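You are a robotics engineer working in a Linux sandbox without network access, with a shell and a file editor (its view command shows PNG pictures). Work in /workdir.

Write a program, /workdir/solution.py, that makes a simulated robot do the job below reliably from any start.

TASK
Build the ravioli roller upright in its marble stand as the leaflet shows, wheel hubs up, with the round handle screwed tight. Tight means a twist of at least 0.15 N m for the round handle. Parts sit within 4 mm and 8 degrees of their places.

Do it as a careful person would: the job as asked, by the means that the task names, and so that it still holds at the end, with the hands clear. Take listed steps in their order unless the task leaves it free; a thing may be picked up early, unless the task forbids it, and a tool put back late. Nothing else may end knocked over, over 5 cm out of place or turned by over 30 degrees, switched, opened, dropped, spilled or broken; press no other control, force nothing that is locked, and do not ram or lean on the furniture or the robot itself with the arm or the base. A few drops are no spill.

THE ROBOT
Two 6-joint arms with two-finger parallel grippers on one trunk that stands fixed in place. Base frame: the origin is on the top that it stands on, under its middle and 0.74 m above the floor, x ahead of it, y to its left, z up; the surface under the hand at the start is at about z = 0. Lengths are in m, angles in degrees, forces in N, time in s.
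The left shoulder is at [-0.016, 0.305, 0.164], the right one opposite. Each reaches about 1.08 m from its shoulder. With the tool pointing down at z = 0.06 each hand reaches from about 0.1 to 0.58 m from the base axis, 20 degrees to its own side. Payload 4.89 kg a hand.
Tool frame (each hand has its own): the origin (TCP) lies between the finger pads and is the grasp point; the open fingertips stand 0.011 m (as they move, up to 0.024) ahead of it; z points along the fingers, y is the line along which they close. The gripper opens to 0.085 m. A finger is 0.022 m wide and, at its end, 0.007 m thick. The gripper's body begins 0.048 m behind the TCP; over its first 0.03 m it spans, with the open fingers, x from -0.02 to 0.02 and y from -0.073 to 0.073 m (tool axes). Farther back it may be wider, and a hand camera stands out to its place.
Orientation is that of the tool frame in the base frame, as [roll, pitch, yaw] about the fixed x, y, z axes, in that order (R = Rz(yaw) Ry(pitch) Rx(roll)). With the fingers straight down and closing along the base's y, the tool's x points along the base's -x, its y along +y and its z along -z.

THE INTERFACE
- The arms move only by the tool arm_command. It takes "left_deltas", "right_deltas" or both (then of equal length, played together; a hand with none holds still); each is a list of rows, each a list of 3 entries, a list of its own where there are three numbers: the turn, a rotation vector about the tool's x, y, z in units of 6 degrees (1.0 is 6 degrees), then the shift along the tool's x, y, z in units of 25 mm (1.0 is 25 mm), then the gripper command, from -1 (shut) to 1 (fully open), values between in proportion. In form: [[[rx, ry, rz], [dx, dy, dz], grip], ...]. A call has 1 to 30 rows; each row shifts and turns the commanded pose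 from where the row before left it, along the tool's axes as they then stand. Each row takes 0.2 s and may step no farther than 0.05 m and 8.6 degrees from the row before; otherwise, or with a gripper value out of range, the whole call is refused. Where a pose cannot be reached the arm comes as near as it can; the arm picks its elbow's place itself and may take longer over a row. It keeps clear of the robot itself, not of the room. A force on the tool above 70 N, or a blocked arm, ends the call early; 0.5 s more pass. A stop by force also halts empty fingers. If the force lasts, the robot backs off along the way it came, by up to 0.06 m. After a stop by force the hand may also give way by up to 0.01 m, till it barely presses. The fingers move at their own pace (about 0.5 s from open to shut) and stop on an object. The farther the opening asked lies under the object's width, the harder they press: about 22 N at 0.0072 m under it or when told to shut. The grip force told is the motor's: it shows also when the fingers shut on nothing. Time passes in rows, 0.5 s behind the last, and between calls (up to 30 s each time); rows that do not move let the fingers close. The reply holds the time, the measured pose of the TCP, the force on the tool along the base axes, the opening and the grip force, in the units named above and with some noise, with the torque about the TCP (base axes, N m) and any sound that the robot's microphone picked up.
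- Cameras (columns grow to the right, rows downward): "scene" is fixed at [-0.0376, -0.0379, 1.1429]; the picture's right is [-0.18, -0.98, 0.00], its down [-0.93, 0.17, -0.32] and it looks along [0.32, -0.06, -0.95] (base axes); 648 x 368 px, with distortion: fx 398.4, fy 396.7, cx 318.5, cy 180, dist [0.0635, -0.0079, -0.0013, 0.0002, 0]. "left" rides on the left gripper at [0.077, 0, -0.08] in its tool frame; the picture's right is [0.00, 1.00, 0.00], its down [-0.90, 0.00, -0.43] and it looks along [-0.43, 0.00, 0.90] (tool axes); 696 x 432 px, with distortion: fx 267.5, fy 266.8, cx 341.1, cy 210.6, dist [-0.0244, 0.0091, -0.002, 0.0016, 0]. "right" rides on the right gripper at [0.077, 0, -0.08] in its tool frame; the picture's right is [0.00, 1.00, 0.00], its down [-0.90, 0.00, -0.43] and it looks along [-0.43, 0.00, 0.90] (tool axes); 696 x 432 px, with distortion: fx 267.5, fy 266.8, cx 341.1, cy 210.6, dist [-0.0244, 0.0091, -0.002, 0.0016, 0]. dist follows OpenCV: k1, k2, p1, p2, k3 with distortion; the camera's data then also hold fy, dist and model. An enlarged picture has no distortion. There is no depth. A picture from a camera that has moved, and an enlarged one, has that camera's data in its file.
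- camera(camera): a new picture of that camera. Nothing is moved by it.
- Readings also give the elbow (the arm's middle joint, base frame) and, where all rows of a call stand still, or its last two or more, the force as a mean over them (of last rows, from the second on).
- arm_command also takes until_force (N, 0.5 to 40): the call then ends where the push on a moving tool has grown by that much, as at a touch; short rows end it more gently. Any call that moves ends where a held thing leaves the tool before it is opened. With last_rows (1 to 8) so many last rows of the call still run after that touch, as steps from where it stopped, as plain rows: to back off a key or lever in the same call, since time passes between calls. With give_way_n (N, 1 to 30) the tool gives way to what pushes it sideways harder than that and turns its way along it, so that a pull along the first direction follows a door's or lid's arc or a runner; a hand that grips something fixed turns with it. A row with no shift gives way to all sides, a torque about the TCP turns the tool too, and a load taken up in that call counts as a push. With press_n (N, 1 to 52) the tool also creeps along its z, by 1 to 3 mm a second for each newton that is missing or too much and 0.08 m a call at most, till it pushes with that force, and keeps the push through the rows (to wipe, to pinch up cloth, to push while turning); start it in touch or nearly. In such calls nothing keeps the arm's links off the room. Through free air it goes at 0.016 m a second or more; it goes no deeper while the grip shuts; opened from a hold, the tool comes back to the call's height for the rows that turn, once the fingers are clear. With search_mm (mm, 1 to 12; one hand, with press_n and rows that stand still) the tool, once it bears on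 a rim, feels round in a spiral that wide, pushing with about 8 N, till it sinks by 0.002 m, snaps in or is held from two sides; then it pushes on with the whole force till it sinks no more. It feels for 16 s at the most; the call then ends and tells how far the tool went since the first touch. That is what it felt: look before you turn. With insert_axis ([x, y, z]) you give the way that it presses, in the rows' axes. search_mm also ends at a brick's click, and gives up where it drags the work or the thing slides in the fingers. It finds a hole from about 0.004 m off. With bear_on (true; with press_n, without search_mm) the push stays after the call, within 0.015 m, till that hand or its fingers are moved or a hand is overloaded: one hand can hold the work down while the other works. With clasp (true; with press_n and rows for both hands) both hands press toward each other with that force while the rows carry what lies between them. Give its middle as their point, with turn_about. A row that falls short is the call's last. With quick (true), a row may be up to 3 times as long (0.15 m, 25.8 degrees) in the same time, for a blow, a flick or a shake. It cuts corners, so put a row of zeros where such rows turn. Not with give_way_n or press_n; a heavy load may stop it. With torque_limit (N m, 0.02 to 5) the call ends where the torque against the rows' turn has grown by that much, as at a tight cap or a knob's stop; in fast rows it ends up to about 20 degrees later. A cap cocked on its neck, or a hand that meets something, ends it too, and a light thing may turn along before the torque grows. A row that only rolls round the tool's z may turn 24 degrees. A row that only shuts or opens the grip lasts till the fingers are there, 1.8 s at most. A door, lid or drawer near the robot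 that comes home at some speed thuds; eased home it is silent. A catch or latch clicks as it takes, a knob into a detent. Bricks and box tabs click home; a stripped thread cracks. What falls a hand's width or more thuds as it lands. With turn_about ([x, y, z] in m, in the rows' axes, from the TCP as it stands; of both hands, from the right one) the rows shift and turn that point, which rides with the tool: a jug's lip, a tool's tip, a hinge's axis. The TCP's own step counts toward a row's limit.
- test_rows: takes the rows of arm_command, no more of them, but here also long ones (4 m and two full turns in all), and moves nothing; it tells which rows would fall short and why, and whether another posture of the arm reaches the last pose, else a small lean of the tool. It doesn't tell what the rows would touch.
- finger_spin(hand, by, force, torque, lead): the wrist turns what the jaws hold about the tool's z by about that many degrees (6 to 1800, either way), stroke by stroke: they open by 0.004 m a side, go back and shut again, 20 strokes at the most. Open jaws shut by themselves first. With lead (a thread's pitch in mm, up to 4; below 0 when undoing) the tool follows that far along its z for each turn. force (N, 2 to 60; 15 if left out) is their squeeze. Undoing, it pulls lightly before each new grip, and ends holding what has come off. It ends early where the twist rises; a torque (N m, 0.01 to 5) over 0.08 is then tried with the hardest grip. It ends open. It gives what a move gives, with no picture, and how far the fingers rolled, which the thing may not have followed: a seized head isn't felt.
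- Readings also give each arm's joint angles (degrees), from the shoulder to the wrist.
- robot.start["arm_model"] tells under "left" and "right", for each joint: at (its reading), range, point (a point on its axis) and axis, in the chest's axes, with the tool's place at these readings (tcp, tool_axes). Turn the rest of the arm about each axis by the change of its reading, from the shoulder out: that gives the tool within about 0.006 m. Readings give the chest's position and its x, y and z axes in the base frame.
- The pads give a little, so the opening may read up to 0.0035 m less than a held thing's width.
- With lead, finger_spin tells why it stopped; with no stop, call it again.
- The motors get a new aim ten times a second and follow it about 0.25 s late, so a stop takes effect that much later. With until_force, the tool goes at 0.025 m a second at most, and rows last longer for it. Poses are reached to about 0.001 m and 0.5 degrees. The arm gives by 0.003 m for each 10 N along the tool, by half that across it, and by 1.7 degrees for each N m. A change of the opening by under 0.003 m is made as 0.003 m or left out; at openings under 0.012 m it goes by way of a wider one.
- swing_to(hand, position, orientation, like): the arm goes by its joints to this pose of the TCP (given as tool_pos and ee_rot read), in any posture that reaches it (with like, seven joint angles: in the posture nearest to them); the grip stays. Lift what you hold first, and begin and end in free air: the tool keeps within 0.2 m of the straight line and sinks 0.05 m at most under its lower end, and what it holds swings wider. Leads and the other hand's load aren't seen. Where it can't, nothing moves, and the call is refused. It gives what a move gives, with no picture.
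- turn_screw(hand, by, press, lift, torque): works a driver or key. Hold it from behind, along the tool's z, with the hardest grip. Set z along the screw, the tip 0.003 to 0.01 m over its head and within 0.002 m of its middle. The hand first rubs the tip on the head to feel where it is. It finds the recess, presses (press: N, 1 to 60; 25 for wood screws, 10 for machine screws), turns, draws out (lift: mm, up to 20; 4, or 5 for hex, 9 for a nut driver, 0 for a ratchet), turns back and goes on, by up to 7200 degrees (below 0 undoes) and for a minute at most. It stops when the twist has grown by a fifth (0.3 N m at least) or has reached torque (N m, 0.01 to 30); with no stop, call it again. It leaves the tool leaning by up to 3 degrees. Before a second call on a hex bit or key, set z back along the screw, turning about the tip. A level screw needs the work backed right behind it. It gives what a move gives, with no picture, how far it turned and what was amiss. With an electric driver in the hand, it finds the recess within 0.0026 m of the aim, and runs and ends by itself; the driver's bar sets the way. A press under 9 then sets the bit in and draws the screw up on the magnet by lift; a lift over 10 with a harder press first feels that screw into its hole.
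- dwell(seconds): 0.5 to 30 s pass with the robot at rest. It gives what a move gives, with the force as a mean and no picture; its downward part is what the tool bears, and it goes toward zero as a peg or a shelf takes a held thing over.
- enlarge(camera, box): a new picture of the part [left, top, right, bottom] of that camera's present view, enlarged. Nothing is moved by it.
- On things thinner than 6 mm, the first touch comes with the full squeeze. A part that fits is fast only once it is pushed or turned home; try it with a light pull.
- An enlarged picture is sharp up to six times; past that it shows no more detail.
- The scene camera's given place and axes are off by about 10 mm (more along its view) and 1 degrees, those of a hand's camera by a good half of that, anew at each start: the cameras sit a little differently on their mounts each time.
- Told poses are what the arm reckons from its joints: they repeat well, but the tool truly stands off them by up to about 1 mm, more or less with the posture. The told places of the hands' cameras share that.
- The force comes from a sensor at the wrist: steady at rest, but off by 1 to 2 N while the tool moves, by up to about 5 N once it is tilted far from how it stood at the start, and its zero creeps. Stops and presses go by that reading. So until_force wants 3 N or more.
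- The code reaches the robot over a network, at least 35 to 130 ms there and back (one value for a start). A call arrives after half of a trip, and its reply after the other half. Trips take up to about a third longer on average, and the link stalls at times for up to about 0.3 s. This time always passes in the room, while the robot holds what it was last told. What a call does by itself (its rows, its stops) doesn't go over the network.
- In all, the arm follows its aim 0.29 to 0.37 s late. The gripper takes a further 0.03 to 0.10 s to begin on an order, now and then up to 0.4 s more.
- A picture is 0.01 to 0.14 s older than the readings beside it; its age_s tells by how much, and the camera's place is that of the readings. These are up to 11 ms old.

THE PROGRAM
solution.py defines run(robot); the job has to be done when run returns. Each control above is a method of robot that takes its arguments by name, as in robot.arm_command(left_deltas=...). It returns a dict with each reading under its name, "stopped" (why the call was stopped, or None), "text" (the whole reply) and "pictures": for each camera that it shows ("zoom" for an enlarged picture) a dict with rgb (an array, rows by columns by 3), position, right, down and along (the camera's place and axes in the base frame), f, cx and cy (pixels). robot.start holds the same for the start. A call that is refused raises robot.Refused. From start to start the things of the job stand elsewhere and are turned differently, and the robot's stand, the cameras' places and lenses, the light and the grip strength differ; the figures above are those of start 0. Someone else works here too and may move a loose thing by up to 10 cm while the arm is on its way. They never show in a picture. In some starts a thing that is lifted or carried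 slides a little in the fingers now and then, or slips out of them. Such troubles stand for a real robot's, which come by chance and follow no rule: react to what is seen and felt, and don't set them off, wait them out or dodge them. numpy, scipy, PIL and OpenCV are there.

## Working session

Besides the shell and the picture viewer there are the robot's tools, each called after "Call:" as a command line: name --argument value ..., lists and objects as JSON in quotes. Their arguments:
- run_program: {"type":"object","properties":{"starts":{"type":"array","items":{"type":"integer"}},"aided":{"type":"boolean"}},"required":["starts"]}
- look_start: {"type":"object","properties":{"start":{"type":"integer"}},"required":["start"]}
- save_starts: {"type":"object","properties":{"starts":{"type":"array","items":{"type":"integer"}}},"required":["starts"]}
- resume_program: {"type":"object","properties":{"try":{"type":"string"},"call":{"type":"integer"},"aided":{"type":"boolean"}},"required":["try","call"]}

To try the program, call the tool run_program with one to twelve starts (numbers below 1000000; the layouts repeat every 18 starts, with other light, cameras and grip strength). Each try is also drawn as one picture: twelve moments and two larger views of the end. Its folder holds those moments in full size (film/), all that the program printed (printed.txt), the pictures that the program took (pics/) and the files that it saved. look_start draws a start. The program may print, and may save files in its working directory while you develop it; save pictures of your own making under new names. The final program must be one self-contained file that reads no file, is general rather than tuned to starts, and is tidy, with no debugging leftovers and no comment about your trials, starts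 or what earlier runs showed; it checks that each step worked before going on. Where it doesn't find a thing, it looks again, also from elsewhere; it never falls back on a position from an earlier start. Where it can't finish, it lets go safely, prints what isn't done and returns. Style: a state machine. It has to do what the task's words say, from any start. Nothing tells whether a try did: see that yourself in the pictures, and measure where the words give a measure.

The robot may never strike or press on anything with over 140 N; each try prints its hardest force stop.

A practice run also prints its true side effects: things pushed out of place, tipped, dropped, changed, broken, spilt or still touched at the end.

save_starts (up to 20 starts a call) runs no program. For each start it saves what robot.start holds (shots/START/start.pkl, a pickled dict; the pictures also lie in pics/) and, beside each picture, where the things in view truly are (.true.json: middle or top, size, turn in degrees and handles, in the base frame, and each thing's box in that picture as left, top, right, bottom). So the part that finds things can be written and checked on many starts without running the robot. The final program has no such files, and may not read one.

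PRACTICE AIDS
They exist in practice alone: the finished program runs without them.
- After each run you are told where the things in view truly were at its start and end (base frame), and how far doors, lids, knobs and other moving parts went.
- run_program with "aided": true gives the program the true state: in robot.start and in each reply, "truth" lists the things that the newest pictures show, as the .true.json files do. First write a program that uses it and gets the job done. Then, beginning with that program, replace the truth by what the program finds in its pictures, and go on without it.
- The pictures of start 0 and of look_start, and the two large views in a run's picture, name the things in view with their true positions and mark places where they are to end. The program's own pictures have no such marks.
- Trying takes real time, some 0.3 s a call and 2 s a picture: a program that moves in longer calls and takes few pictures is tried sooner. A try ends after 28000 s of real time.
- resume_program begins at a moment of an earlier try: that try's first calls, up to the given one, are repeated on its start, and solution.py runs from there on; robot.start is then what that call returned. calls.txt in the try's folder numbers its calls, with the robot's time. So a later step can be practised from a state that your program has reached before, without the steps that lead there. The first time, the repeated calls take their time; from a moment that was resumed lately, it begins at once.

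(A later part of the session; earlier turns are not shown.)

```bash
cd /workdir; cat src/25_view.py src/30_arm.py
```

```text
# ---------------------------------------------------------------- pictures

FAINT = 0.07        # the contrast at which an edge counts half


class View:
    """An undistorted picture, the place of its camera and the solids that may hide things in it."""

    def __init__(self, picture, tool, mount, white, screens):
        self.rgb, self.focal, self.centre = picture["rgb"], picture["f"], np.array([picture["cx"], picture["cy"]])
        self.tool, self.camera, self.white, self.screens = tool, tool @ mount, white, screens
        self.size = np.array(self.rgb.shape[1::-1])
        self.smoothed = {}

    def project(self, points):
        local = self.camera.local(points)
        return local[..., :2] / np.maximum(local[..., 2:], MM) * self.focal + self.centre

    def rays(self, pixels):
        flat = (np.asarray(pixels, float) - self.centre) / self.focal
        return np.concatenate([flat, np.ones_like(flat[..., :1])], -1) @ self.camera.R.T

    def on_level(self, pixels, height):
        rays = self.rays(pixels)
        return self.camera.p + rays * (height - self.camera.p[2]) / np.minimum(rays[..., 2:], -MM)

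    def pixel_size(self, point):
        return max(self.camera.local(point)[2], 0.01) / self.focal

    def shows(self, points):
        pixels = self.project(points)
        shown = ((pixels > 3) & (pixels < self.size - 4)).all(1)
        low, high = np.minimum(points.min(0), self.camera.p), np.maximum(points.max(0), self.camera.p)
        for solid in self.screens:
            if (solid.pose.p + solid.reach > low).all() and (solid.pose.p - solid.reach < high).all():
                shown &= ~solid.hides(points, self.camera.p, MM)
        return shown

    def sample(self, image, points):
        """The image's values where a two-dimensional array of points shows."""
        pixels = self.project(points).astype(np.float32)
        return cv2.remap(image, pixels[..., 0], pixels[..., 1], cv2.INTER_LINEAR, borderMode=cv2.BORDER_REPLICATE)

    def cover(self, points, grown=0.0):
        """Mask of the convex outline of the points, grown by so many pixels."""
        mask = np.zeros(self.rgb.shape[:2], np.uint8)
        hull = cv2.convexHull(np.clip(self.project(points), -4000, 4000).round().astype(np.int32))
        cv2.fillConvexPoly(mask, hull, 1)
        cv2.polylines(mask, [hull], True, 1, int(2 * grown) + 1)
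        return mask > 0

    def balanced(self, blur):
        return (cv2.GaussianBlur(self.rgb.astype(np.float32), (0, 0), blur) + 6) / self.white

    @cached_property
    def colours(self):
        """Warmth (red over blue: high on wood and brass) and hue (0 on red, 1 on yellow)."""
        red, green, blue = cv2.split(np.log(self.balanced(1.0)))
        return red - blue, (green - blue) / np.maximum(red - blue, 0.1)

    def tones(self, blur):
        """Brightness and two colour ratios, scaled so that their steps are contrasts."""
        blur = 2 ** (round(2 * np.log2(max(blur, 1.0))) / 2)
        if blur not in self.smoothed:
            red, green, blue = cv2.split(self.balanced(blur))
            light = (red + green + blue) / 3
            total = light + 0.08
            tones = cv2.merge([np.sqrt(total) * 2.5, 1.5 * (red - blue) / total, (2 * green - red - blue) / total])
            self.smoothed[blur] = tones * 2.5 * blur
        return self.smoothed[blur]

    def edge_field(self, blur):
        """Strength (0 to 1) and doubled direction of the edge at each pixel, as complex numbers."""
        key = ("field", round(2 * np.log2(max(blur, 1.0))))
        if key not in self.smoothed:
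            tones = self.tones(blur)
            slope = (cv2.Sobel(tones, -1, 1, 0) + 1j * cv2.Sobel(tones, -1, 0, 1)) / 8
            field = (slope ** 2).sum(2) / ((np.abs(slope) ** 2).sum(2) + FAINT ** 2)
            field[[0, -1]] = field[:, [0, -1]] = 0
            self.smoothed[key] = field.astype(np.complex64)
        return self.smoothed[key]


def white_of(rgb):
    """The colour of the brightest large things in a picture: the table, the marble and the paper."""
    smooth = cv2.GaussianBlur(rgb.astype(np.float32), (0, 0), 2) + 6
    bright = smooth.min(2)
    return np.median(smooth[bright >= np.percentile(bright, 70)], 0)


# ---------------------------------------------------------------- the outlines of things

# bodies: corner points of convex pieces; creases: other edges; solids: what hides the figure's own edges;
# spacing: how far apart the edges are sampled; bulk: corner points of all that is wood or brass
Figure = namedtuple("Figure", "bodies creases solids spacing bulk", defaults=[None])


def ring(radius, height):
    angles = np.linspace(0, 2 * np.pi, 49)
    return np.column_stack([radius * np.cos(angles), radius * np.sin(angles), 0 * angles + height])


def turned(*profile):
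    return np.vstack([ring(radius * MM, height * MM) for radius, height in profile])


def rectangle(half_x, half_y, height, rounding=0.0):
    angles = np.radians([90 * corner + part for corner in range(4) for part in (1, 30, 60, 89)] + [1])
    x, y = np.cos(angles), np.sin(angles)
    return np.column_stack([np.sign(x) * (half_x - rounding) + rounding * x,
                            np.sign(y) * (half_y - rounding) + rounding * y, 0 * x + height])


def part_figure(kind):
    def solid(low, high, *across):
        return Solid(Pose([0, 0, (low + high) / 2 * MM]), np.array([*across, (high - low) / 2]) * MM)

    if kind == "axle":
        wood = np.vstack([rectangle(half, half, z, 0.002) for half, z in
                          ((0.009, 0), (0.011, 0.002), (0.011, AXLE_WOOD - 0.002), (0.009, AXLE_WOOD))])
        return Figure([wood, turned((4, 72), (4, 239))], [], [solid(1, 71, 10.5, 10.5), solid(71, 239, 4)], 0.003, wood)
    if kind == "handle":
        bodies = [turned((10.5, 0), (10.5, 15)), turned((11.3, 15), (13, 22), (13, 62.5), (10.8, 68.5), (9, 70))]
        return Figure(bodies, [], [solid(0, 68.5, 10.5), solid(22, 62.5, 13)], 0.002, np.vstack(bodies))
    half, height = SHAPES[kind].width / 2, SHAPES[kind].height
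    rings = [ring(radius, z) for radius in (half, BORE_RADIUS) for z in (0, height)]
    core = solid(0, height / MM, half / MM)
    if kind == "wheel":
        rim = ring(WHEEL_RADIUS, RIM_HEIGHT)
        return Figure([], [rim, *rings], [core, solid(1.3, 2.3, 26)], 0.0015, np.vstack([rim, rings[1]]))
    return Figure([np.vstack(rings[:2])], rings, [core], 0.0015, np.vstack(rings[:2]))


FIGURES = {kind: part_figure(kind) for kind in SHAPES}
RIM_FIGURE = FIGURES["wheel"]._replace(creases=FIGURES["wheel"].creases[:1])
BORE_FIGURE = FIGURES["wheel"]._replace(creases=FIGURES["wheel"].creases[-2:], spacing=0.0005)
TIP_FIGURE = Figure([turned((4, -1.35), (4, -6))], [ring(0.00265, 0), ring(ROD_RADIUS, -0.00135)], [], 0.0005)
STAND_FIGURE = Figure([], [rectangle(half, half, STAND_TOP - MM) for half in (STAND_HALF, 0.012)], [], 0.006)
BOARD_FIGURE = Figure([], [rectangle(*BOARD_HALF, BOARD_TOP - MM, 0.012)], [], 0.015)


def visible_edges(view, figure, pose):
    """Points on the edges that the view should show of a figure, and the directions across these edges."""
    eye = pose.local(view.camera.p)
    lines = list(figure.creases)
    for body in figure.bodies:
        local = view.camera.local(pose.apply(body))
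        hull = cv2.convexHull((local[:, :2] / np.maximum(local[:, 2:], MM)).astype(np.float32), returnPoints=False)
        lines.append(body[np.append(hull, hull[0])])
    points, tangents = [], []
    for line in lines:
        steps = np.diff(line, axis=0)
        ends = np.cumsum(np.linalg.norm(steps, axis=1))
        marks = np.arange(figure.spacing / 2, ends[-1], figure.spacing)
        piece = np.searchsorted(ends, marks)
        tangents.append(unit(steps[piece]))
        points.append(line[piece + 1] - tangents[-1] * (ends[piece] - marks)[:, None])
    points, tangents = np.vstack(points), np.vstack(tangents)
    across = np.cross(unit(points - eye), tangents)
    shown = (np.linalg.norm(across, axis=1) > 0.25) & view.shows(pose.apply(points))
    for solid in figure.solids:
        shown &= ~solid.hides(points, eye, 0.3 * MM)
    return pose.apply(points[shown]), unit(across[shown]) @ pose.R.T


def edge_scores(views, figure, pose, shifts, blur):
    """How well the pictures show the figure's edges, from 0 to 1, for each shift of the pose."""
    total, count = np.zeros(len(shifts)), 10
    for view in views:
        points, across = visible_edges(view, figure, pose)
        if not len(points):
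            continue
        tangents = np.cross(unit(points - view.camera.p), across)
        normals = (view.project(points + tangents * 0.1 * MM) - view.project(points)) @ [1j, -1]
        field = view.edge_field(blur / view.pixel_size(points.mean(0)))
        x, y, z = (view.camera.local(points).T.astype(np.float32)[:, None]
                   + (shifts @ view.camera.R).T.astype(np.float32)[:, :, None])
        scale = view.focal / np.maximum(z, MM)
        columns, rows = (np.clip(v * scale + np.float32(middle + 0.5), 0, size - 1).astype(np.int32)
                         for v, middle, size in zip((x, y), view.centre, view.size))
        total += (field[rows, columns] @ (np.conj(normals) / np.abs(normals)).astype(np.complex64) ** 2).real
        count += len(points)
    return total / count


def grid(reach, step, axes=EYE[:2]):
    marks = np.arange(-int(reach / step), int(reach / step) + 1) * step
    flat = np.stack(np.meshgrid(marks, marks), -1).reshape(-1, 2)
    return flat[np.linalg.norm(flat, axis=1) <= reach] @ axes


def search(views, figure, poses, shifts, blur):
    """Each pose shifted to where it fits best, the best first."""
    scores = [edge_scores(views, figure, pose, shifts, blur) for pose in poses]
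    order = sorted(range(len(poses)), key=lambda k: -scores[k].max())
    return [poses[k].shifted(shifts[scores[k].argmax()]) for k in order]


def edge_gaps(view, points, across, reach):
    """How far across each point the nearest clear edge lies, and how far it can be trusted."""
    pixel = view.pixel_size(points.mean(0))
    reach = max(reach, 3.5 * pixel)
    marks = np.linspace(-reach, reach, 41)
    profiles = view.sample(view.tones(reach / pixel / 7), points[:, None] + across[:, None] * marks[:, None])
    contrast = np.linalg.norm(profiles[:, 4:] - profiles[:, :-4], axis=2) * pixel / (marks[4] - marks[0])
    before, here, after = contrast[:, :-2], contrast[:, 1:-1], contrast[:, 2:]
    marks = marks[3:-3]
    trust = (here > before) * (here >= after) * here ** 2 / (here ** 2 + FAINT ** 2)
    best = np.arange(len(points)), (trust * here ** 0.3 * np.exp(-1.5 * (marks / reach) ** 2)).argmax(1)
    between = (after - before)[best] / np.maximum(2 * (2 * here - before - after)[best], 1e-9)
    return marks[best[1]] + np.clip(between, -1, 1) * (marks[1] - marks[0]), trust[best], reach


def refine(views, figure, pose, pivot, leeway, reach, axes=EYE):
    """Moves a figure onto the edges in the pictures.

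    leeway tells how far it is likely to be off: three shifts along the axes (mm) and three turns
    about them (degrees), through the pivot.
    """
    spread = np.concatenate([np.multiply(leeway[:3], MM), np.radians(leeway[3:])])
    twist = np.zeros(6)

    def moved():
        turning = turn(axes @ twist[3:])
        return Pose(pivot + axes @ twist[:3] + turning @ (pose.p - pivot), turning @ pose.R)

    for share in (1, 0.7, 0.45, 0.3, 0.2, 0.2):
        rows = []
        for view in views:
            points, across = visible_edges(view, figure, moved())
            if len(points):
                gaps, trust, used = edge_gaps(view, points, across, max(reach * share, 0.6 * MM))
                lever = np.cross(points - pivot - axes @ twist[:3], across)
                rows.append(np.column_stack([across @ axes, lever @ axes, gaps, trust, 0 * gaps + used / 4]))
        if not rows:
            break
        rows = np.vstack(rows)
        effect, (gaps, trust, scatter) = rows[:, :6], rows[:, 6:].T
        step = np.zeros(6)
        for softness in (4, 2, 1, 1):
            weights = trust / (1 + ((gaps - effect @ step) / (softness * scatter)) ** 2) ** 2
            weighted = effect.T * weights / scatter ** 2 * 25 / len(gaps)
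            step = np.linalg.solve(weighted @ effect + np.diag(spread ** -2), weighted @ gaps - twist / spread ** 2)
        twist += step
    return moved()


def edge_score(views, figure, pose):
    return edge_scores(views, figure, pose, np.zeros((1, 3)), 0.2 * MM)[0]


# ---------------------------------------------------------------- moving an arm

ROW_SHIFT, ROW_TURN, MOST_ROWS = 0.025, 6.0, 30
PARKED = np.array([80.0, -42.0, 102.0, 60.0, 90.0, 60.0])


class Arm:
    """One arm with its hand, its camera and what it holds."""

    def __init__(self, robot, hand, scene, readings):
        self.robot, self.hand, self.scene, self.readings = robot, hand, scene, readings
        self.other = None
        self.mount = CAMERA_MOUNT
        self.calibrated = False
        self.lens = robot.start["pictures"][hand]
        self.white = white_of(self.lens["rgb"])
        self.asked_opening = FULL_OPENING
        self.held = None            # the part in the fingers
        self.in_hand = None         # its pose in the tool frame
        self.failed_grasps = []
        self.rng = np.random.default_rng(0)

    def reading(self, name):
        return np.array(self.readings[f"{self.hand}_{name}"], float)

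    @property
    def pose(self):
        return Pose(self.reading("tool_pos"), Rotation.from_euler("xyz", self.reading("ee_rot"), True).as_matrix())

    @property
    def joints(self):
        return self.reading("joint angles")[[0, 1, 3, 4, 5, 6]]

    @property
    def opening(self):
        return float(self.reading("opening"))

    def call(self, control, **arguments):
        reply = getattr(self.robot, control)(**arguments)
        self.readings.update(reply)
        return reply

    def spheres(self):
        spheres = hand_spheres(self.opening)
        if self.held is None:
            return spheres
        load = self.held.spheres()
        load[:, :3] = self.in_hand.apply(load[:, :3])
        return np.vstack([spheres, load])

    def obstacles(self, without=(), other_parked=True):
        joints = PARKED if other_parked else self.other.joints
        return self.scene.solids(without) + arm_solids(self.other.hand, joints)

    def look(self, point=None, radius=None, without=()):
        """A view of all that the camera sees, or of what lies within a radius of a point."""
        size = np.array(self.lens["rgb"].shape[1::-1])
        low, high = np.zeros(2), size
        if point is not None:
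            whole = View(self.lens, self.pose, self.mount, self.white, [])
            pixels = whole.project(Pose(point, axes_along(point - whole.camera.p)).apply(ring(radius, 0)))
            low, high = np.clip(pixels.min(0), 0, size - 60), np.clip(pixels.max(0), 60, size)
        picture = self.robot.enlarge(camera=self.hand, box=[int(v) for v in (*low, *high)])["pictures"]["zoom"]
        screens = (gripper_solids(self.pose, self.opening) + link_solids(self.hand, self.joints)
                   + arm_solids(self.other.hand, self.other.joints) + self.scene.things(without))
        if self.held is not None and self.held not in without:
            screens += Part(self.held.kind, self.pose @ self.in_hand).solids()
        return View(picture, self.pose, self.mount, self.white, screens)

    def rows(self, poses):
        """Rows for arm_command that lead through the poses."""
        rows, at = [], self.pose
        grip = float(np.clip(2 * self.asked_opening / FULL_OPENING - 1, -1, 1))
        for goal in poses:
            distance, angle = at.gap(goal)
            count, start = int(max(distance / 0.049, angle / 8.4)) + 1, at
            for k in range(count):
                after = start.toward(goal, (k + 1) / count)
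                step = at.inverse() @ after
                rows.append([(np.degrees(turn_of(step.R)) / ROW_TURN).tolist(), (step.p / ROW_SHIFT).tolist(), grip])
                at = after
        return rows

    def command(self, poses, **options):
        """Runs one call; tells why it ended early, or None."""
        return self.call("arm_command", **{f"{self.hand}_deltas": self.rows(poses)}, **options)["stopped"]

    def follow(self, poses):
        count = -(-len(poses) // (MOST_ROWS - 3))
        for chunk in np.array_split(np.arange(len(poses)), count):
            stopped = self.command([poses[k] for k in chunk])
            distance, angle = self.pose.gap(poses[chunk[-1]])
            if stopped or distance > 0.008 or angle > 4:
                raise Setback(f"the {self.hand} arm did not get where it was sent ({stopped})")

    def between(self, goal, step):
        start = self.pose
        distance, angle = start.gap(goal)
        count = min(int(max(distance / step, angle / 6)) + 1, MOST_ROWS - 2)
        return [start.toward(goal, (k + 1) / count) for k in range(count)]

    def straight(self, goal, step=0.02):
        self.follow(self.between(goal, step))

    def settle(self, goal):
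        """Goes straight to a near pose and takes out what is left of the error."""
        for _ in range(3):
            distance, angle = self.pose.gap(goal)
            if distance < 0.3 * MM and angle < 0.25:
                return
            self.straight(goal, 0.015)

    def feel(self, goal, force=5.0, step=0.004):
        """Goes straight toward a pose till the tool touches something; tells why it stopped, or None."""
        return self.command(self.between(goal, step), until_force=force)

    def grip(self, opening):
        self.asked_opening = min(opening, FULL_OPENING)
        self.rest()

    def rest(self):
        self.command([self.pose])

    def has_hold(self, width):
        return 0.88 * width - 0.002 < self.opening < 1.05 * width + 0.0015

    def travel(self, joints):
        """Goes to a posture by a free path, after the other arm has made room."""
        self.other.park()
        self.run_path(joints, self.obstacles())

    def park(self):
        if joint_distance(self.joints, PARKED) > 3:
            self.run_path(PARKED, self.obstacles(other_parked=False))

    def run_path(self, goal, solids):
        path = plan_path(self.hand, self.joints, goal, self.spheres(), solids, self.rng)
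        if path is None:
            raise Setback(f"no free path for the {self.hand} arm")
        pace = 0.03 if self.held else 0.042
        for a, b in zip(path, path[1:]):
            dense = np.linspace(a, b, 60)
            p, R, _ = forward(self.hand, dense)
            turns = np.degrees(np.linalg.norm(turn_of(R[:-1].transpose(0, 2, 1) @ R[1:]), axis=1))
            effort = np.maximum.reduce([np.linalg.norm(np.diff(p, axis=0), axis=1) / pace, turns / 7.5,
                                        np.abs(np.diff(dense, axis=0)).max(1) / 9])
            effort = np.concatenate([[0], np.cumsum(effort)])
            marks = np.interp(np.linspace(0, effort[-1], int(effort[-1]) + 2)[1:], effort, np.linspace(0, 1, 60))
            self.follow([tool_pose(self.hand, a + (b - a) * t) for t in marks])
```

```bash
cd /workdir; cat src/40_grasp.py
```

```text
# ---------------------------------------------------------------- choosing grips

Grip = namedtuple("Grip", "lean in_hand width")     # in_hand: the part's pose in the tool frame
Pick = namedtuple("Pick", "arm part grip tool way_in joints cost")
Place = namedtuple("Place", "target way_out joints cost")

FINGER_PLAY = 0.012
APPROACH = 0.06
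HOVER = 0.025
AZIMUTHS = np.arange(0, 360, 10)


def make_grip(lean, x, back, height, width):
    """The part's axis, at that height, crosses the pads at x and so far back from their tips."""
    R = tool_axes(0, lean).T
    return Grip(lean, Pose(np.array([x, 0, fingertip(width) - back]) - height * R[:, 2], R), width)


def standing_grip(lean, corner, width):
    """From above, down to the corner's height: the more the hand leans, the nearer to that corner."""
    x = -0.0095 * np.clip(lean / 45, -1, 1)
    return make_grip(lean, x, 0, corner + (0.011 - abs(x)) * abs(np.sin(np.radians(lean))), width)


def lying_grip(lean, height, width, depth):
    """Across a lying part, with the fingertips reaching that deep under its axis."""
    slant = np.radians(abs(lean) - 90)
    return make_grip(lean, 0, (depth - 0.011 * abs(np.sin(slant))) / np.cos(slant), height, width)


def is_lying(part):
    return abs(part.pose.z[2]) < 0.6


def is_upturned(part):
    return part.kind == "wheel" and part.pose.z[2] < -0.6


def grips_for(part, standing_leans, lying_leans):
    width = part.shape.width
    if is_upturned(part):
        return []
    if part.kind == "axle":
        return [lying_grip(lean, height, width, 0.008) for height in (0.057, 0.048) for lean in lying_leans]
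    if is_lying(part) and part.kind != "wheel":
        middle, play = (0.040, 0.012) if part.kind == "handle" else (part.shape.height / 2, 0.0055)
        return [lying_grip(lean, middle + aside, width, depth) for lean in lying_leans
                for aside, depth in ((0, 0.009), (0, 0.005), (play, 0.008), (-play, 0.008))]
    corners = {"wheel": (0.005,), "short": (0.0028, 0.006), "long": (0.006, 0.016), "handle": (0.040,)}[part.kind]
    return [standing_grip(lean, corner, width) for corner in corners for lean in standing_leans]


def rim_grips(part, leans):
    """Across the rim of a wheel that lies hub down."""
    grips = [standing_grip(lean, 0.004, 2 * WHEEL_RADIUS) for lean in leans]
    return [grip._replace(in_hand=grip.in_hand @ other_end(part)) for grip in grips]


def building_grips(part):
    """Grips with which a part can be put in its place: the rod has to pass in front of the hand's camera."""
    if part.kind == "handle":
        return grips_for(part, (0,), ())
    return grips_for(part, (53, 59), (62, 72, 82) if part.kind == "axle" else (53, 59))


def righting_grips(part):
    """Grips with which a part can be stood upright on the board; a wheel is turned over by its rim."""
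    if is_upturned(part):
        return rim_grips(part, (60, -45))
    return [] if part.kind == "axle" else grips_for(part, (20, 0, 30, 40, -20, -35), (50, 60, 40, -45))


def shifting_grips(part):
    """Grips with which a lying part can be laid elsewhere: across it, or by the two ends of a spacer."""
    if is_upturned(part):
        return rim_grips(part, (0, 20, -20, 35))
    grips = grips_for(part, (), (90, -90, 75, 105, -75, -105, 120, -120))
    if grips and part.kind in ("long", "short"):
        across = lying_grip(-90, part.shape.height / 2, part.shape.height, 0)
        grips.append(across._replace(in_hand=Pose().spun(90) @ across.in_hand))
    return grips


def lying_poses(pose, rolls):
    return [Pose(pose.p, axes_along(pose.z)).spun(side + roll) for side in (180, 0) for roll in rolls]


def other_end(part):
    return Pose([0, 0, part.shape.height], about(EYE[0], 180))


def like_poses(part):
    """All the poses in which the part would lie just as it does."""
    poses = [part.pose]
    if part.kind in ("long", "short"):
        poses.append(part.pose @ other_end(part))
    if is_lying(part):
        rolls = (0,) if part.kind == "axle" else (0, -12, 12, -25, 25, -38, 38)
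        return [like for pose in poses for like in lying_poses(pose, rolls)]
    upright = max(poses, key=lambda pose: pose.z[2])
    return [Pose(upright.p, axes_along(upright.z)).spun(azimuth) for azimuth in AZIMUTHS]


def posture_cost(joints):
    """Prefers postures that are far from the joints' limits."""
    spare = np.minimum(joints - JOINT_LOW, JOINT_HIGH - joints)
    return (np.clip(1 - spare / 35, 0, 1) ** 2).sum(-1) + np.abs(joints[..., 5]) / 400


def free_strokes(arm, strokes, grip, solids):
    """Of lists of tool poses, the free ones: number, joints, and the room that is left above the floors."""
    spheres = hand_spheres(grip.width + FINGER_PLAY)
    joints = inverse(arm.hand, [pose for stroke in strokes for pose in stroke]).reshape(len(strokes), -1, 6)
    numbers = np.nonzero(np.nan_to_num(np.abs(np.diff(joints, axis=1)), nan=360).max((1, 2)) < 45)[0]
    rooms = np.zeros(len(strokes))
    for subset, poses in ((arm.scene.floors, slice(1)), (solids, slice(1)), (solids, slice(None))):
        if len(numbers):
            kept = [solid for solid in subset if subset is not solids or solid not in arm.scene.floors]
            room = clearance(arm.hand, joints[numbers, poses].reshape(-1, 6), spheres, kept)
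            rooms[numbers] = room.reshape(len(numbers), -1).min(1)
            numbers = numbers[rooms[numbers] > 0.5 * MM]
    return [(number, joints[number], rooms[number]) for number in numbers]


def find_picks(arms, part, grips, without=()):
    """The ways to take a part where it is, the best first."""
    picks = []
    for arm, (rank, grip) in itertools.product(arms, enumerate(grips)):
        tools = [pose @ grip.in_hand.inverse() for pose in like_poses(part)]
        options = [(tool, way) for tool in tools for way in (UP, unit(0.4 * UP - tool.z)) if tool.z[2] < -0.2]
        strokes = [[tool.shifted(way * APPROACH * t) for t in (0, 0.15, 0.4, 0.7, 1)] for tool, way in options]
        for k, joints, room in free_strokes(arm, strokes, grip, arm.obstacles((part, *without))) if options else ():
            tool, way = options[k]
            cost = (posture_cost(joints).max() + 4 * max(1 - room / 0.015, 0) ** 2 + 1.5 * rank / len(grips)
                    + 4 * abs(tool.R[2, 1]) + (1 - way[2]) + np.linalg.norm(tool.p - arm_base(arm.hand))
                    + 2 * sum(gap < 0.015 and angle < 25 for gap, angle in map(tool.gap, arm.failed_grasps)))
            picks.append(Pick(arm, part, grip, tool, way, joints[-1], cost))
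    return sorted(picks, key=lambda pick: pick.cost)


def find_places(arm, part, grip, targets, rise):
    """The ways to bring a part straight down to one of these poses and to get clear, the best first."""
    tools = [target @ grip.in_hand.inverse() for target in targets]
    ways = [unit(0.3 * UP - tool.z) * APPROACH for tool in tools]
    strokes = [[tool.shifted(UP * rise * t) for t in (0, 0.25, 0.5, 0.75, 1)] for tool in tools]
    strokes = [stroke[:1] + [tool.shifted(way * t) for t in (0.3, 1, 0.5)] + stroke[1:]
               for stroke, tool, way in zip(strokes, tools, ways)]
    places = [Place(targets[k], ways[k], joints[-1], posture_cost(joints).max() + 3 * max(1 - room / 0.02, 0) ** 2
                    + joint_distance(joints[-1], arm.joints) / 200)
              for k, joints, room in free_strokes(arm, strokes, grip, arm.obstacles((part,)))]
    return sorted(places, key=lambda place: place.cost)


def building_places(arm, part, grip):
    seat = arm.scene.seat()
    off_centre = np.linalg.norm(grip.in_hand.inverse().p[:2]) > 0.0025 or angle_between(grip.in_hand.z, -UP) > 3
    if part.kind == "handle" and off_centre:
        return []
    if part.kind == "axle":
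        return find_places(arm, part, grip, [seat.spun(side) for side in (0, 90, 180, 270)],
                           STAND_TOP + HOVER - SOCKET_FLOOR)
    return find_places(arm, part, grip, [seat.spun(azimuth) for azimuth in AZIMUTHS], TIP_HEIGHT + HOVER - seat.p[2])


def building_pick(arms, part):
    """The best pick after which the part can be put in its place, or None."""
    return next((pick for pick in distinct(find_picks(arms, part, building_grips(part)))
                 if building_places(pick.arm, part, pick.grip)), None)


def distinct(picks):
    """The best pick for each arm and grip."""
    best = {}
    for pick in picks:
        best.setdefault((pick.arm, id(pick.grip)), pick)
    return list(best.values())


def free_spots(scene, part):
    """Points on the board that are far from other things and from each other, the best first."""
    flat = grid(0.31, 0.02)
    points = scene.board.apply(flat[(np.abs(flat[:, :2]) < BOARD_HALF - 0.04).all(1)] + UP * BOARD_TOP)
    others = scene.things([part]) + scene.clutter + scene.zones()
    room = np.min([solid.distance(points + UP * 0.005) for solid in others], 0)
    merit = np.minimum(room, 0.09) - 0.1 * np.abs(points[:, 0] - 0.33) - 0.05 * np.abs(np.abs(points[:, 1]) - 0.15)
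    spots = []
    for k in np.argsort(-merit):
        if room[k] > 0.04 and all(np.linalg.norm(points[k] - spot) > 0.05 for spot in spots):
            spots.append(points[k])
    return spots[:8]


def lying_targets(scene, part, grip, spot):
    middle = spot + UP * part.shape.width / 2
    ways = [about(UP, azimuth) @ EYE[0] for azimuth in AZIMUTHS[::3]]
    feet = [Pose(middle - way * part.shape.height / 2, axes_along(way)) for way in ways]
    targets = [lying_poses(foot, (0,))[int(grip.lean < 0)] for foot in feet]
    others = scene.things([part]) + scene.clutter + scene.zones()
    load = part.spheres()[:, :3]
    return [target for target in targets if (scene.support(target.apply(load)) == BOARD_TOP).all()
            and min(solid.distance(target.apply(load)).min() for solid in others) > 0.025]


def tilted_targets(grip, spot, tilt):
    """Poses of a wheel that stands on its rim so that it tips onto the spot, hub up."""
    side = -np.sign(grip.lean)
    hinge = Pose([side * WHEEL_RADIUS, 0, 0])
    raised = hinge @ Pose(R=about(EYE[1], side * tilt)) @ hinge.inverse() @ Pose().spun(180)
    return [Pose(spot).spun(azimuth) @ raised for azimuth in AZIMUTHS[::2]]


def at_rest(part, target):
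    """The part as it lies after it has been let go at the target."""
    if not is_upturned(part) or target.z[2] < 0:
        return Part(part.kind, target)
    uphill = unit(target.z * [-1, -1, 0])
    return Part(part.kind, Pose([*(target.p + uphill * WHEEL_RADIUS * (1 - target.z[2]))[:2], BOARD_TOP]))


def resting_places(arm, part, grip):
    """Ways to set the part down on free spots, spot by spot: upright if the grip allows it."""
    spots, kept = free_spots(arm.scene, part), 1
    if is_upturned(part) and abs(grip.lean) > 40:
        choices = [tilted_targets(grip, spot, tilt) for tilt in (62, 66, 71) for spot in spots]
    elif part.kind == "axle" or abs(grip.lean) > 62:
        choices, kept = [lying_targets(arm.scene, part, grip, spot) for spot in spots], None
    else:
        way_up = other_end(part) if is_upturned(part) else Pose()
        choices = [[Pose(spot).spun(azimuth) @ way_up for azimuth in AZIMUTHS[::2]] for spot in spots]
    for targets in filter(None, choices):
        yield from find_places(arm, part, grip, targets, 0.045)[:kept]


def staging_plan(arms, part):
    """A pick and a place after which the part is easier to take, or None."""
    def then_easy(target):
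        moved = at_rest(part, target)
        grips = building_grips(moved) + (righting_grips(moved) if moved.pose.z[2] < 0.6 else [])
        return any(pick.cost < 3 + 3 * is_upturned(moved) for pick in find_picks(arms, moved, grips[:2], [part]))

    for grips in (righting_grips(part), shifting_grips(part)):
        for pick in distinct(find_picks(arms, part, grips))[:5]:
            for place in resting_places(pick.arm, part, pick.grip):
                if then_easy(place.target):
                    return pick, place
    return None
```

```bash
cd /workdir; cat src/50_find.py
```

```text
# ---------------------------------------------------------------- finding the board and the stand

FLAT = (10, 10, 0.01, 0.01, 0.01, 10)       # leeway of a thing that can only slide and spin on its support


def looking_down(point, height, azimuth, lean=25.5):
    """The tool pose that has the camera at this height straight over a point."""
    R = tool_axes(azimuth, lean)
    return Pose(np.array([point[0], point[1], height]) - R @ CAMERA_MOUNT.p, R)


def level_cells(step, half, height):
    """A square of points on a level, so many steps to each side."""
    cells = np.stack(np.meshgrid(*[np.arange(-half, half + 1)] * 2), -1) * step
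    return np.dstack([cells, np.full(cells.shape[:2], height)])


def refit(views, figure, pose, reach):
    """A flat thing's pose, found anew near where it was, or None."""
    pose = search(views, figure, [pose.spun(degrees) for degrees in (0, -2, 2)], grid(reach, reach / 10), reach / 12)[0]
    pose = refine(views, figure, pose, pose.p, FLAT, reach / 4)
    return pose if edge_score(views, figure, pose) > 0.35 else None


def locate_board(view):
    """The board is the rectangle that takes in the most of what is bluish and the least of anything else."""
    cells = level_cells(0.008, 100, BOARD_TOP)
    blue = np.clip((-view.sample(view.colours[0], cells) - 0.06) / 0.12, -0.4, 1)
    blue *= view.shows(cells.reshape(-1, 3)).reshape(blue.shape)
    best, board = 0, None
    for degrees in range(-90, 90, 3):
        R = about(UP, degrees)
        shape = (np.abs(level_cells(0.008, 45, 0) @ R)[..., :2] < BOARD_HALF).all(-1)
        sums = cv2.filter2D(blue, -1, shape / shape.sum(), borderType=cv2.BORDER_CONSTANT)
        if sums.max() > best:
            best, board = sums.max(), Pose(cells.reshape(-1, 3)[sums.argmax()] * [1, 1, 0], R)
    return refit([view], BOARD_FIGURE, board, 0.03) if best > 0.3 else None


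def locate_stand(view, board):
    shifts = grid(0.31, 0.004)
    shifts = shifts[(np.abs(shifts[:, :2]) < BOARD_HALF - 0.02).all(1)] @ board.R.T
    fits = search([view], STAND_FIGURE, [board.spun(degrees) for degrees in range(0, 90, 5)], shifts, 0.003)
    stand = refine([view], STAND_FIGURE, fits[0], fits[0].p, FLAT, 0.008)
    return stand if edge_score([view], STAND_FIGURE, stand) > 0.45 else None


# ---------------------------------------------------------------- calibrating a camera

def calibration_postures(arm):
    """Six postures that see the marble from all the sides that the arm can reach."""
    postures = []
    for lean, height in ((50, 0.25), (15, 0.28)):
        poses = []
        for number, azimuth in enumerate(AZIMUTHS):
            aside = about(UP, azimuth) @ ([0, 0, 0] if lean > 30 else [-0.03, 0.07 * (-1) ** (number // 2), 0])
            poses.append(looking_down(arm.scene.stand.p + aside, height, azimuth, lean))
        joints = inverse(arm.hand, poses)
        joints = joints[clearance(arm.hand, joints, arm.spheres(), arm.obstacles()) > 0.015]
        if len(joints) >= 3:
            joints = joints[np.argsort(joints[:, 5] * (1 if postures else -1))]
            postures += list(joints[[len(joints) // 8, len(joints) // 2, -1 - len(joints) // 8]])
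    return postures


def marble_marks(view, stand):
    """Marks in the marble's pattern: their places, their rays in the camera's axes and their descriptions."""
    step, half = 0.0003, 205
    cells = level_cells(step, half, STAND_TOP)
    points = stand.apply(cells)
    light = np.log(view.sample(view.balanced(1.0).mean(2), points))
    pattern = np.clip(128 + 300 * (light - cv2.GaussianBlur(light, (0, 0), 20)), 0, 255).astype(np.uint8)
    usable = view.shows(points.reshape(-1, 3)).reshape(light.shape) & (np.abs(cells[..., :2]).max(2) > 0.018)
    keys, descriptions = cv2.SIFT_create(600).detectAndCompute(
        pattern, cv2.erode(usable.astype(np.uint8), None, iterations=12))
    places = stand.apply(np.array([[*(np.array(key.pt) - half) * step, STAND_TOP] for key in keys]).reshape(-1, 3))
    return places, view.camera.local(places), descriptions


def fit_mount(views, stand, mount):
    """The camera's place on the hand that makes the marble's marks agree in all views, or None."""
    marks = [marble_marks(view, stand) for view in views]
    pairs = []
    for (a, first), (b, second) in itertools.combinations(zip(views, marks), 2):
        if len(first[0]) and len(second[0]):
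            matches = cv2.BFMatcher(crossCheck=True).match(first[2], second[2])
            i, j = np.array([(match.queryIdx, match.trainIdx) for match in matches]).T
            near = np.linalg.norm(first[0][i] - second[0][j], axis=1) < 0.03
            if near.sum() >= 12:
                pairs.append(((a.tool, first[1][i[near]]), (b.tool, second[1][j[near]])))
    if len(pairs) < 5:
        return None

    def mounted(change):
        return mount @ Pose(change[:3] * 0.005, turn(change[3:6] * 0.012))

    def misfits(change):
        for pair in pairs:
            places = []
            for tool, rays in pair:
                camera = tool @ mounted(change)
                rays = rays @ camera.R.T
                places.append(camera.p + rays * (STAND_TOP + change[6] * 0.0005 - camera.p[2]) / rays[:, 2:])
            yield (places[0] - places[1])[:, :2] / MM

    change = np.zeros(7)
    for tolerance in (3.0, 1.5, 0.6):
        weights = [1 / (1 + (np.linalg.norm(gaps - np.median(gaps, 0), axis=1) / tolerance) ** 2) / len(gaps) ** 0.5
                   for gaps in misfits(change)]
        change = least_squares(lambda x: np.concatenate(
            [x] + [(gaps * weight[:, None]).ravel() * 4 for gaps, weight in zip(misfits(x), weights)]), change).x
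    left = [np.median(np.linalg.norm(gaps, axis=1)) for gaps in misfits(change)]
    return mounted(change) if max(left) < 2.5 else None


# ---------------------------------------------------------------- finding the parts

def tipped(tilt, step, span=360):
    return [about(UP, azimuth) @ about(EYE[1], tilt) for azimuth in range(0, span, step)]


# The ways in which the parts may be turned where they lie.
ATTITUDES = {"axle": tipped(90, 5), "handle": [EYE] + tipped(90, 12), "wheel": [EYE] + tipped(21, 45),
             "long": [EYE] + tipped(90, 15, 180), "short": [EYE] + tipped(90, 15, 180)}


def rested(part, eye, scene):
    """The part levelled if it is nearly so, and slid along the line of sight till it touches its support."""
    axis, middle = part.pose.z, part.middle
    levels = ((UP, 5 if part.kind == "wheel" else 25),
              (unit(axis * [1, 1, 0] + 1e-9), 10 if part.kind == "axle" else 5))
    level = next((way for way, play in levels if angle_between(axis, way) < play), None)
    R = part.pose.R if level is None else axes_along(level)
    pose = Pose(middle - R[:, 2] * np.linalg.norm(middle - part.pose.p), R)
    points = pose.apply(FIGURES[part.kind].bulk)
    lowest = points[points[:, 2].argmin()]
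    rise = scene.support(lowest if level is None else middle) - lowest[2] + (part.kind == "wheel") * RIM_HEIGHT
    return Part(part.kind, pose.shifted((eye - middle) / (eye - middle)[2] * rise)), level is not None


def fit_part(view, part, scene):
    figure = FIGURES[part.kind]
    for reach in (0.005, 0.003, 0.0015):
        if reach < 0.005:
            part, level = rested(part, view.camera.p, scene)
        free = reach > 0.002 or not level
        leeway = (10, 10, 2, 8, 8, 10) if free else FLAT
        part = Part(part.kind, refine([view], figure, part.pose, part.middle, leeway, reach))
    return part


def likeness(view, part, others=False):
    """How well the picture agrees with a part in edges, outline and colour, up to about 2."""
    warmth, hue = view.colours
    pixel = view.pixel_size(part.middle)
    warm = np.clip((warmth - np.clip(np.percentile(warmth[::4, ::4], 70), -0.12, 0.15) - 0.08) / 0.14, 0, 1)
    closed = cv2.morphologyEx(warm, cv2.MORPH_CLOSE, None, iterations=int(0.003 / pixel) + 1)
    bulk = part.pose.apply(FIGURES[part.kind].bulk)
    inside = view.cover(bulk)
    around = view.cover(bulk, 0.003 / pixel) & ~inside & ~np.asarray(others)
    rows, columns = (index[::7] for index in np.nonzero(inside))
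    if len(rows) < 10:
        return 0.0
    shown = view.shows(view.on_level(np.column_stack([columns, rows]), bulk[:, 2].max()))
    inside = rows[shown], columns[shown]
    if (warm[inside] > 0.5).sum() < 10 or shown.mean() < 0.4:
        return 0.0
    off_hue = abs(np.median(hue[inside][warm[inside] > 0.5]) - part.shape.hue)
    return (edge_score([view], FIGURES[part.kind], part.pose) + closed[inside].mean()
            - warm[around].sum() / (around.sum() + 1) - 3 * max(off_hue - 0.06, 0))


def explained(view, parts, grown):
    mask = np.zeros(view.rgb.shape[:2], bool)
    for part in parts:
        if view.camera.local(part.middle)[2] > 0.03:
            mask |= view.cover(part.pose.apply(FIGURES[part.kind].bulk), grown / view.pixel_size(part.middle) + 2)
    return mask


def shows_at(view, part, point):
    outline = cv2.convexHull(view.project(part.pose.apply(FIGURES[part.kind].bulk)).astype(np.float32))
    return cv2.pointPolygonTest(outline, view.project(point).tolist(), True) * view.pixel_size(point) > -0.002


def identify(view, point, scene, others):
    """The part that shows where the point does, or None."""
    eye, fits = view.camera.p, []
    for kind, attitudes in ATTITUDES.items():
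        guesses = []
        for R in attitudes:
            centred = Pose(point - R @ Part(kind, Pose()).middle, R)
            guesses.append(rested(Part(kind, centred), eye, scene)[0].pose)
        reach = 0.012 if kind in ("long", "short") else 0.027
        for pose in search([view], FIGURES[kind], guesses, grid(reach, 0.0015), 0.001)[:3]:
            fits.append(fit_part(view, Part(kind, pose), scene))
    mask = explained(view, others, MM)
    scores = [likeness(view, part, mask) if shows_at(view, part, point) else 0 for part in fits]
    return fits[np.argmax(scores)] if max(scores) > 1.2 else None


def second_postures(arm, joints):
    """Postures near this one from which the camera sees the same place at another slant."""
    tool = tool_pose(arm.hand, joints)
    back = unit((tool.apply([0, 0, -0.1]) - (tool @ arm.mount).p) * [1, 1, 0]) * np.sign(tool.R[2, 0] + 0.1)
    poses = [tool.shifted(about(UP, aside) @ back * 0.08 + UP * rise)
             for rise in (0.02, 0.07) for aside in (0, 45, -45, 90, -90, 180)]
    joints = inverse(arm.hand, poses)
    return joints[clearance(arm.hand, joints, hand_spheres(FULL_OPENING), arm.obstacles()) > 0.005]


def fit_wheel(views, part):
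    """A wheel as two views show it: its rim tells where it lies, and its bore which side is up."""
    leeway, eye = (5, 5, 8, 8, 8, 0.01), views[0].camera.p
    way = unit(eye - part.middle)
    poses = [part.pose, Pose(part.pose.p)]
    pose = search(views, RIM_FIGURE, poses, np.outer(np.arange(-0.008, 0.02, 0.001), way), 0.0006)[0]
    pose = refine(views, RIM_FIGURE, pose, pose.p, leeway, 0.003)
    sides = [refine(views, FIGURES["wheel"], side, side.p, (0.5, 0.5, 1, 2, 2, 0.01), 0.001)
             for side in (pose, pose @ Pose([0, 0, 2 * RIM_HEIGHT], about(EYE[0], 180)))]
    scores = [edge_scores(views, BORE_FIGURE, side, grid(0.0006, 0.0003), 0.0004).max() for side in sides]
    return Part("wheel", sides[1]) if scores[1] > scores[0] + 0.1 else part


def warm_spots(view, scene):
    """Radius and place of each warm patch that no known thing accounts for, the largest first."""
    warmth, hue = view.colours
    shade = cv2.medianBlur(np.clip(warmth * 128 + 128, 0, 255).astype(np.uint8), 61) / 128 - 1
    warm = (warmth > np.clip(shade + 0.22, 0.16, 0.4)) & (hue > 0.3)
    warm = cv2.morphologyEx(warm.astype(np.uint8), cv2.MORPH_CLOSE, None, iterations=2)
    contours, _ = cv2.findContours(warm, cv2.RETR_EXTERNAL, cv2.CHAIN_APPROX_SIMPLE)
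    warm = cv2.fillPoly(warm, contours, 1) & ~explained(view, scene.loose + scene.built, 0.003)
    depth = cv2.distanceTransform(warm.astype(np.uint8), cv2.DIST_L2, 5)
    count, labels = cv2.connectedComponents(warm.astype(np.uint8))
    spots = []
    for label in range(1, count):
        rows, columns = np.nonzero(labels == label)
        deep = depth[rows, columns]
        core = np.column_stack([columns, rows])[deep > 0.7 * deep.max()]
        pixel = core[np.linalg.norm(core - core.mean(0), axis=1).argmin()]
        point = view.on_level(pixel, 0.01 + scene.support(view.on_level(pixel, 0.02)))
        radius = deep.max() * view.pixel_size(point)
        known = scene.zones() + (scene.clutter if radius < 0.0065 else [])
        clear = min(solid.distance(point) for solid in known) > 0
        if 0.0025 < radius < 0.05 and clear and np.hypot(*point[:2]) < 0.8 and view.shows(point[None] + UP * 0.003)[0]:
            spots.append((radius, point))
    return sorted(spots, key=lambda spot: -spot[0])


def is_gone(view, part):
    """Whether the picture plainly shows nothing where the part was."""
    bulk = part.pose.apply(FIGURES[part.kind].bulk)
    if not view.shows(bulk + UP * 0.003).all():
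        return False
    return np.percentile(view.colours[0][view.cover(bulk)], 65) < 0.12


def forget_clutter(scene, part, within):
    body = part.solids()[0]
    scene.clutter = [solid for solid in scene.clutter if body.distance([*solid.pose.p[:2], body.pose.p[2]]) > within]


def note(scene, part):
    """Enters a part in the place of whatever was thought to be there."""
    scene.loose = [old for old in scene.loose if np.linalg.norm(old.middle - part.middle) > 0.016] + [part]
    forget_clutter(scene, part, 0.002)


def scan(arm, centre=None):
    """Brings the scene up to date with what the camera sees, everywhere or near a point."""
    scene = arm.scene
    view = arm.look(without=scene.loose)
    scene.loose = [part for part in scene.loose if not is_gone(view, part)]
    tried = []
    while True:
        spots = [(radius, point) for radius, point in warm_spots(view, scene)
                 if (centre is None or np.linalg.norm(point - centre) < 0.13)
                 and all(np.linalg.norm(point - old) > 0.01 for old in tried)]
        if not spots or len(tried) > 25:
            return view
        radius, point = spots[0]
        tried.append(point)
        close = arm.look(point, 0.06, without=scene.loose)
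        part = identify(close, point, scene, scene.loose + scene.built)
        if part is not None:
            note(scene, part)
        elif np.percentile(close.sample(close.colours[0], (point + grid(0.005, MM))[None]), 80) > 0.3:
            scene.clutter = [solid for solid in scene.clutter if np.linalg.norm((solid.pose.p - point)[:2]) > 0.01]
            scene.clutter.append(Solid(Pose(point - UP * 0.01), (radius + 0.004, radius + 0.012)))


# ---------------------------------------------------------------- measuring before a part is put in place

def fit_held(view, part, opening):
    """The pose of a held part, found near where it should be, or None."""
    tool, figure = view.tool, FIGURES[part.kind]
    pads = tool.apply([0, 0, fingertip(opening)])
    best, best_score = None, 0.43
    for reach, tilts in ((0.003, (0,)), (0.012, range(-24, 25, 6))):
        poses = [Pose(pads, about(tool.R[:, 1], tilt)) @ part.pose.shifted(-pads) for tilt in tilts]
        for guess in search([view], figure, poses, grid(reach, 0.0006, tool.R.T[::2]), 0.0005)[:3]:
            fit = refine([view], figure, guess, pads, (3, 0.5, 3, 1, 5, 0.7), 0.0015, tool.R)
            score = edge_score([view], figure, fit)
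            if score > best_score + 0.02:
                best, best_score = fit, score
        if best_score > 0.6:
            break
    return best


def measure_held(arm):
    """Finds out how the part sits between the fingers; tells whether that is about as it was thought to."""
    arm.rest()
    part = Part(arm.held.kind, arm.pose @ arm.in_hand)
    view = arm.look(part.middle, 0.045 if part.kind in ("axle", "handle") else 0.034, [arm.held])
    pose = fit_held(view, part, arm.opening)
    if pose is None:
        raise Setback(f"the {part.shape.name} can't be made out between the fingers")
    arm.in_hand = arm.pose.inverse() @ pose
    return np.less(pose.gap(part.pose), (0.0025, 2)).all()


def locate_tip(view, guess):
    """Where the tip of the rod is, or None."""
    view.screens = []
    tip = search([view], TIP_FIGURE, [Pose(guess)], grid(0.01, 0.0002), 0.00015)[0]
    tip = refine([view], TIP_FIGURE, tip, tip.p, (2, 2, 0.01, 0.01, 0.01, 0.01), 0.0006)
    return tip.p if edge_score([view], TIP_FIGURE, tip) > 0.35 else None


def side_postures(arm, part):
    """Postures from which the camera sees a part on the roller from the side, from well apart, the nearest first."""
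    poses = []
    for azimuth in AZIMUTHS[::3]:
        R = tool_axes(azimuth, 70)
        poses.append(Pose(part.middle - R @ CAMERA_MOUNT.apply([0, 0, 0.2]), R))
    joints = inverse(arm.hand, poses)
    joints = joints[clearance(arm.hand, joints, hand_spheres(FULL_OPENING), arm.obstacles()) > 0.01]
    return sorted(joints, key=lambda q: joint_distance(q, arm.joints))


def locate_on_rod(view, part):
    """The pose of a part that should be on the roller, found at about its height, or None."""
    figure = FIGURES[part.kind]
    shifts = np.vstack([grid(0.003, 0.001) + UP * rise for rise in np.arange(-0.003, 0.012, 0.001)])
    pose = search([view], figure, [part.pose], shifts, 0.0005)[0]
    pose = refine([view], figure, pose, pose.p, (1, 1, 3, 0.5, 0.5, 0.01), 0.0015)
    return pose if edge_score([view], figure, pose) > 0.4 else None
```

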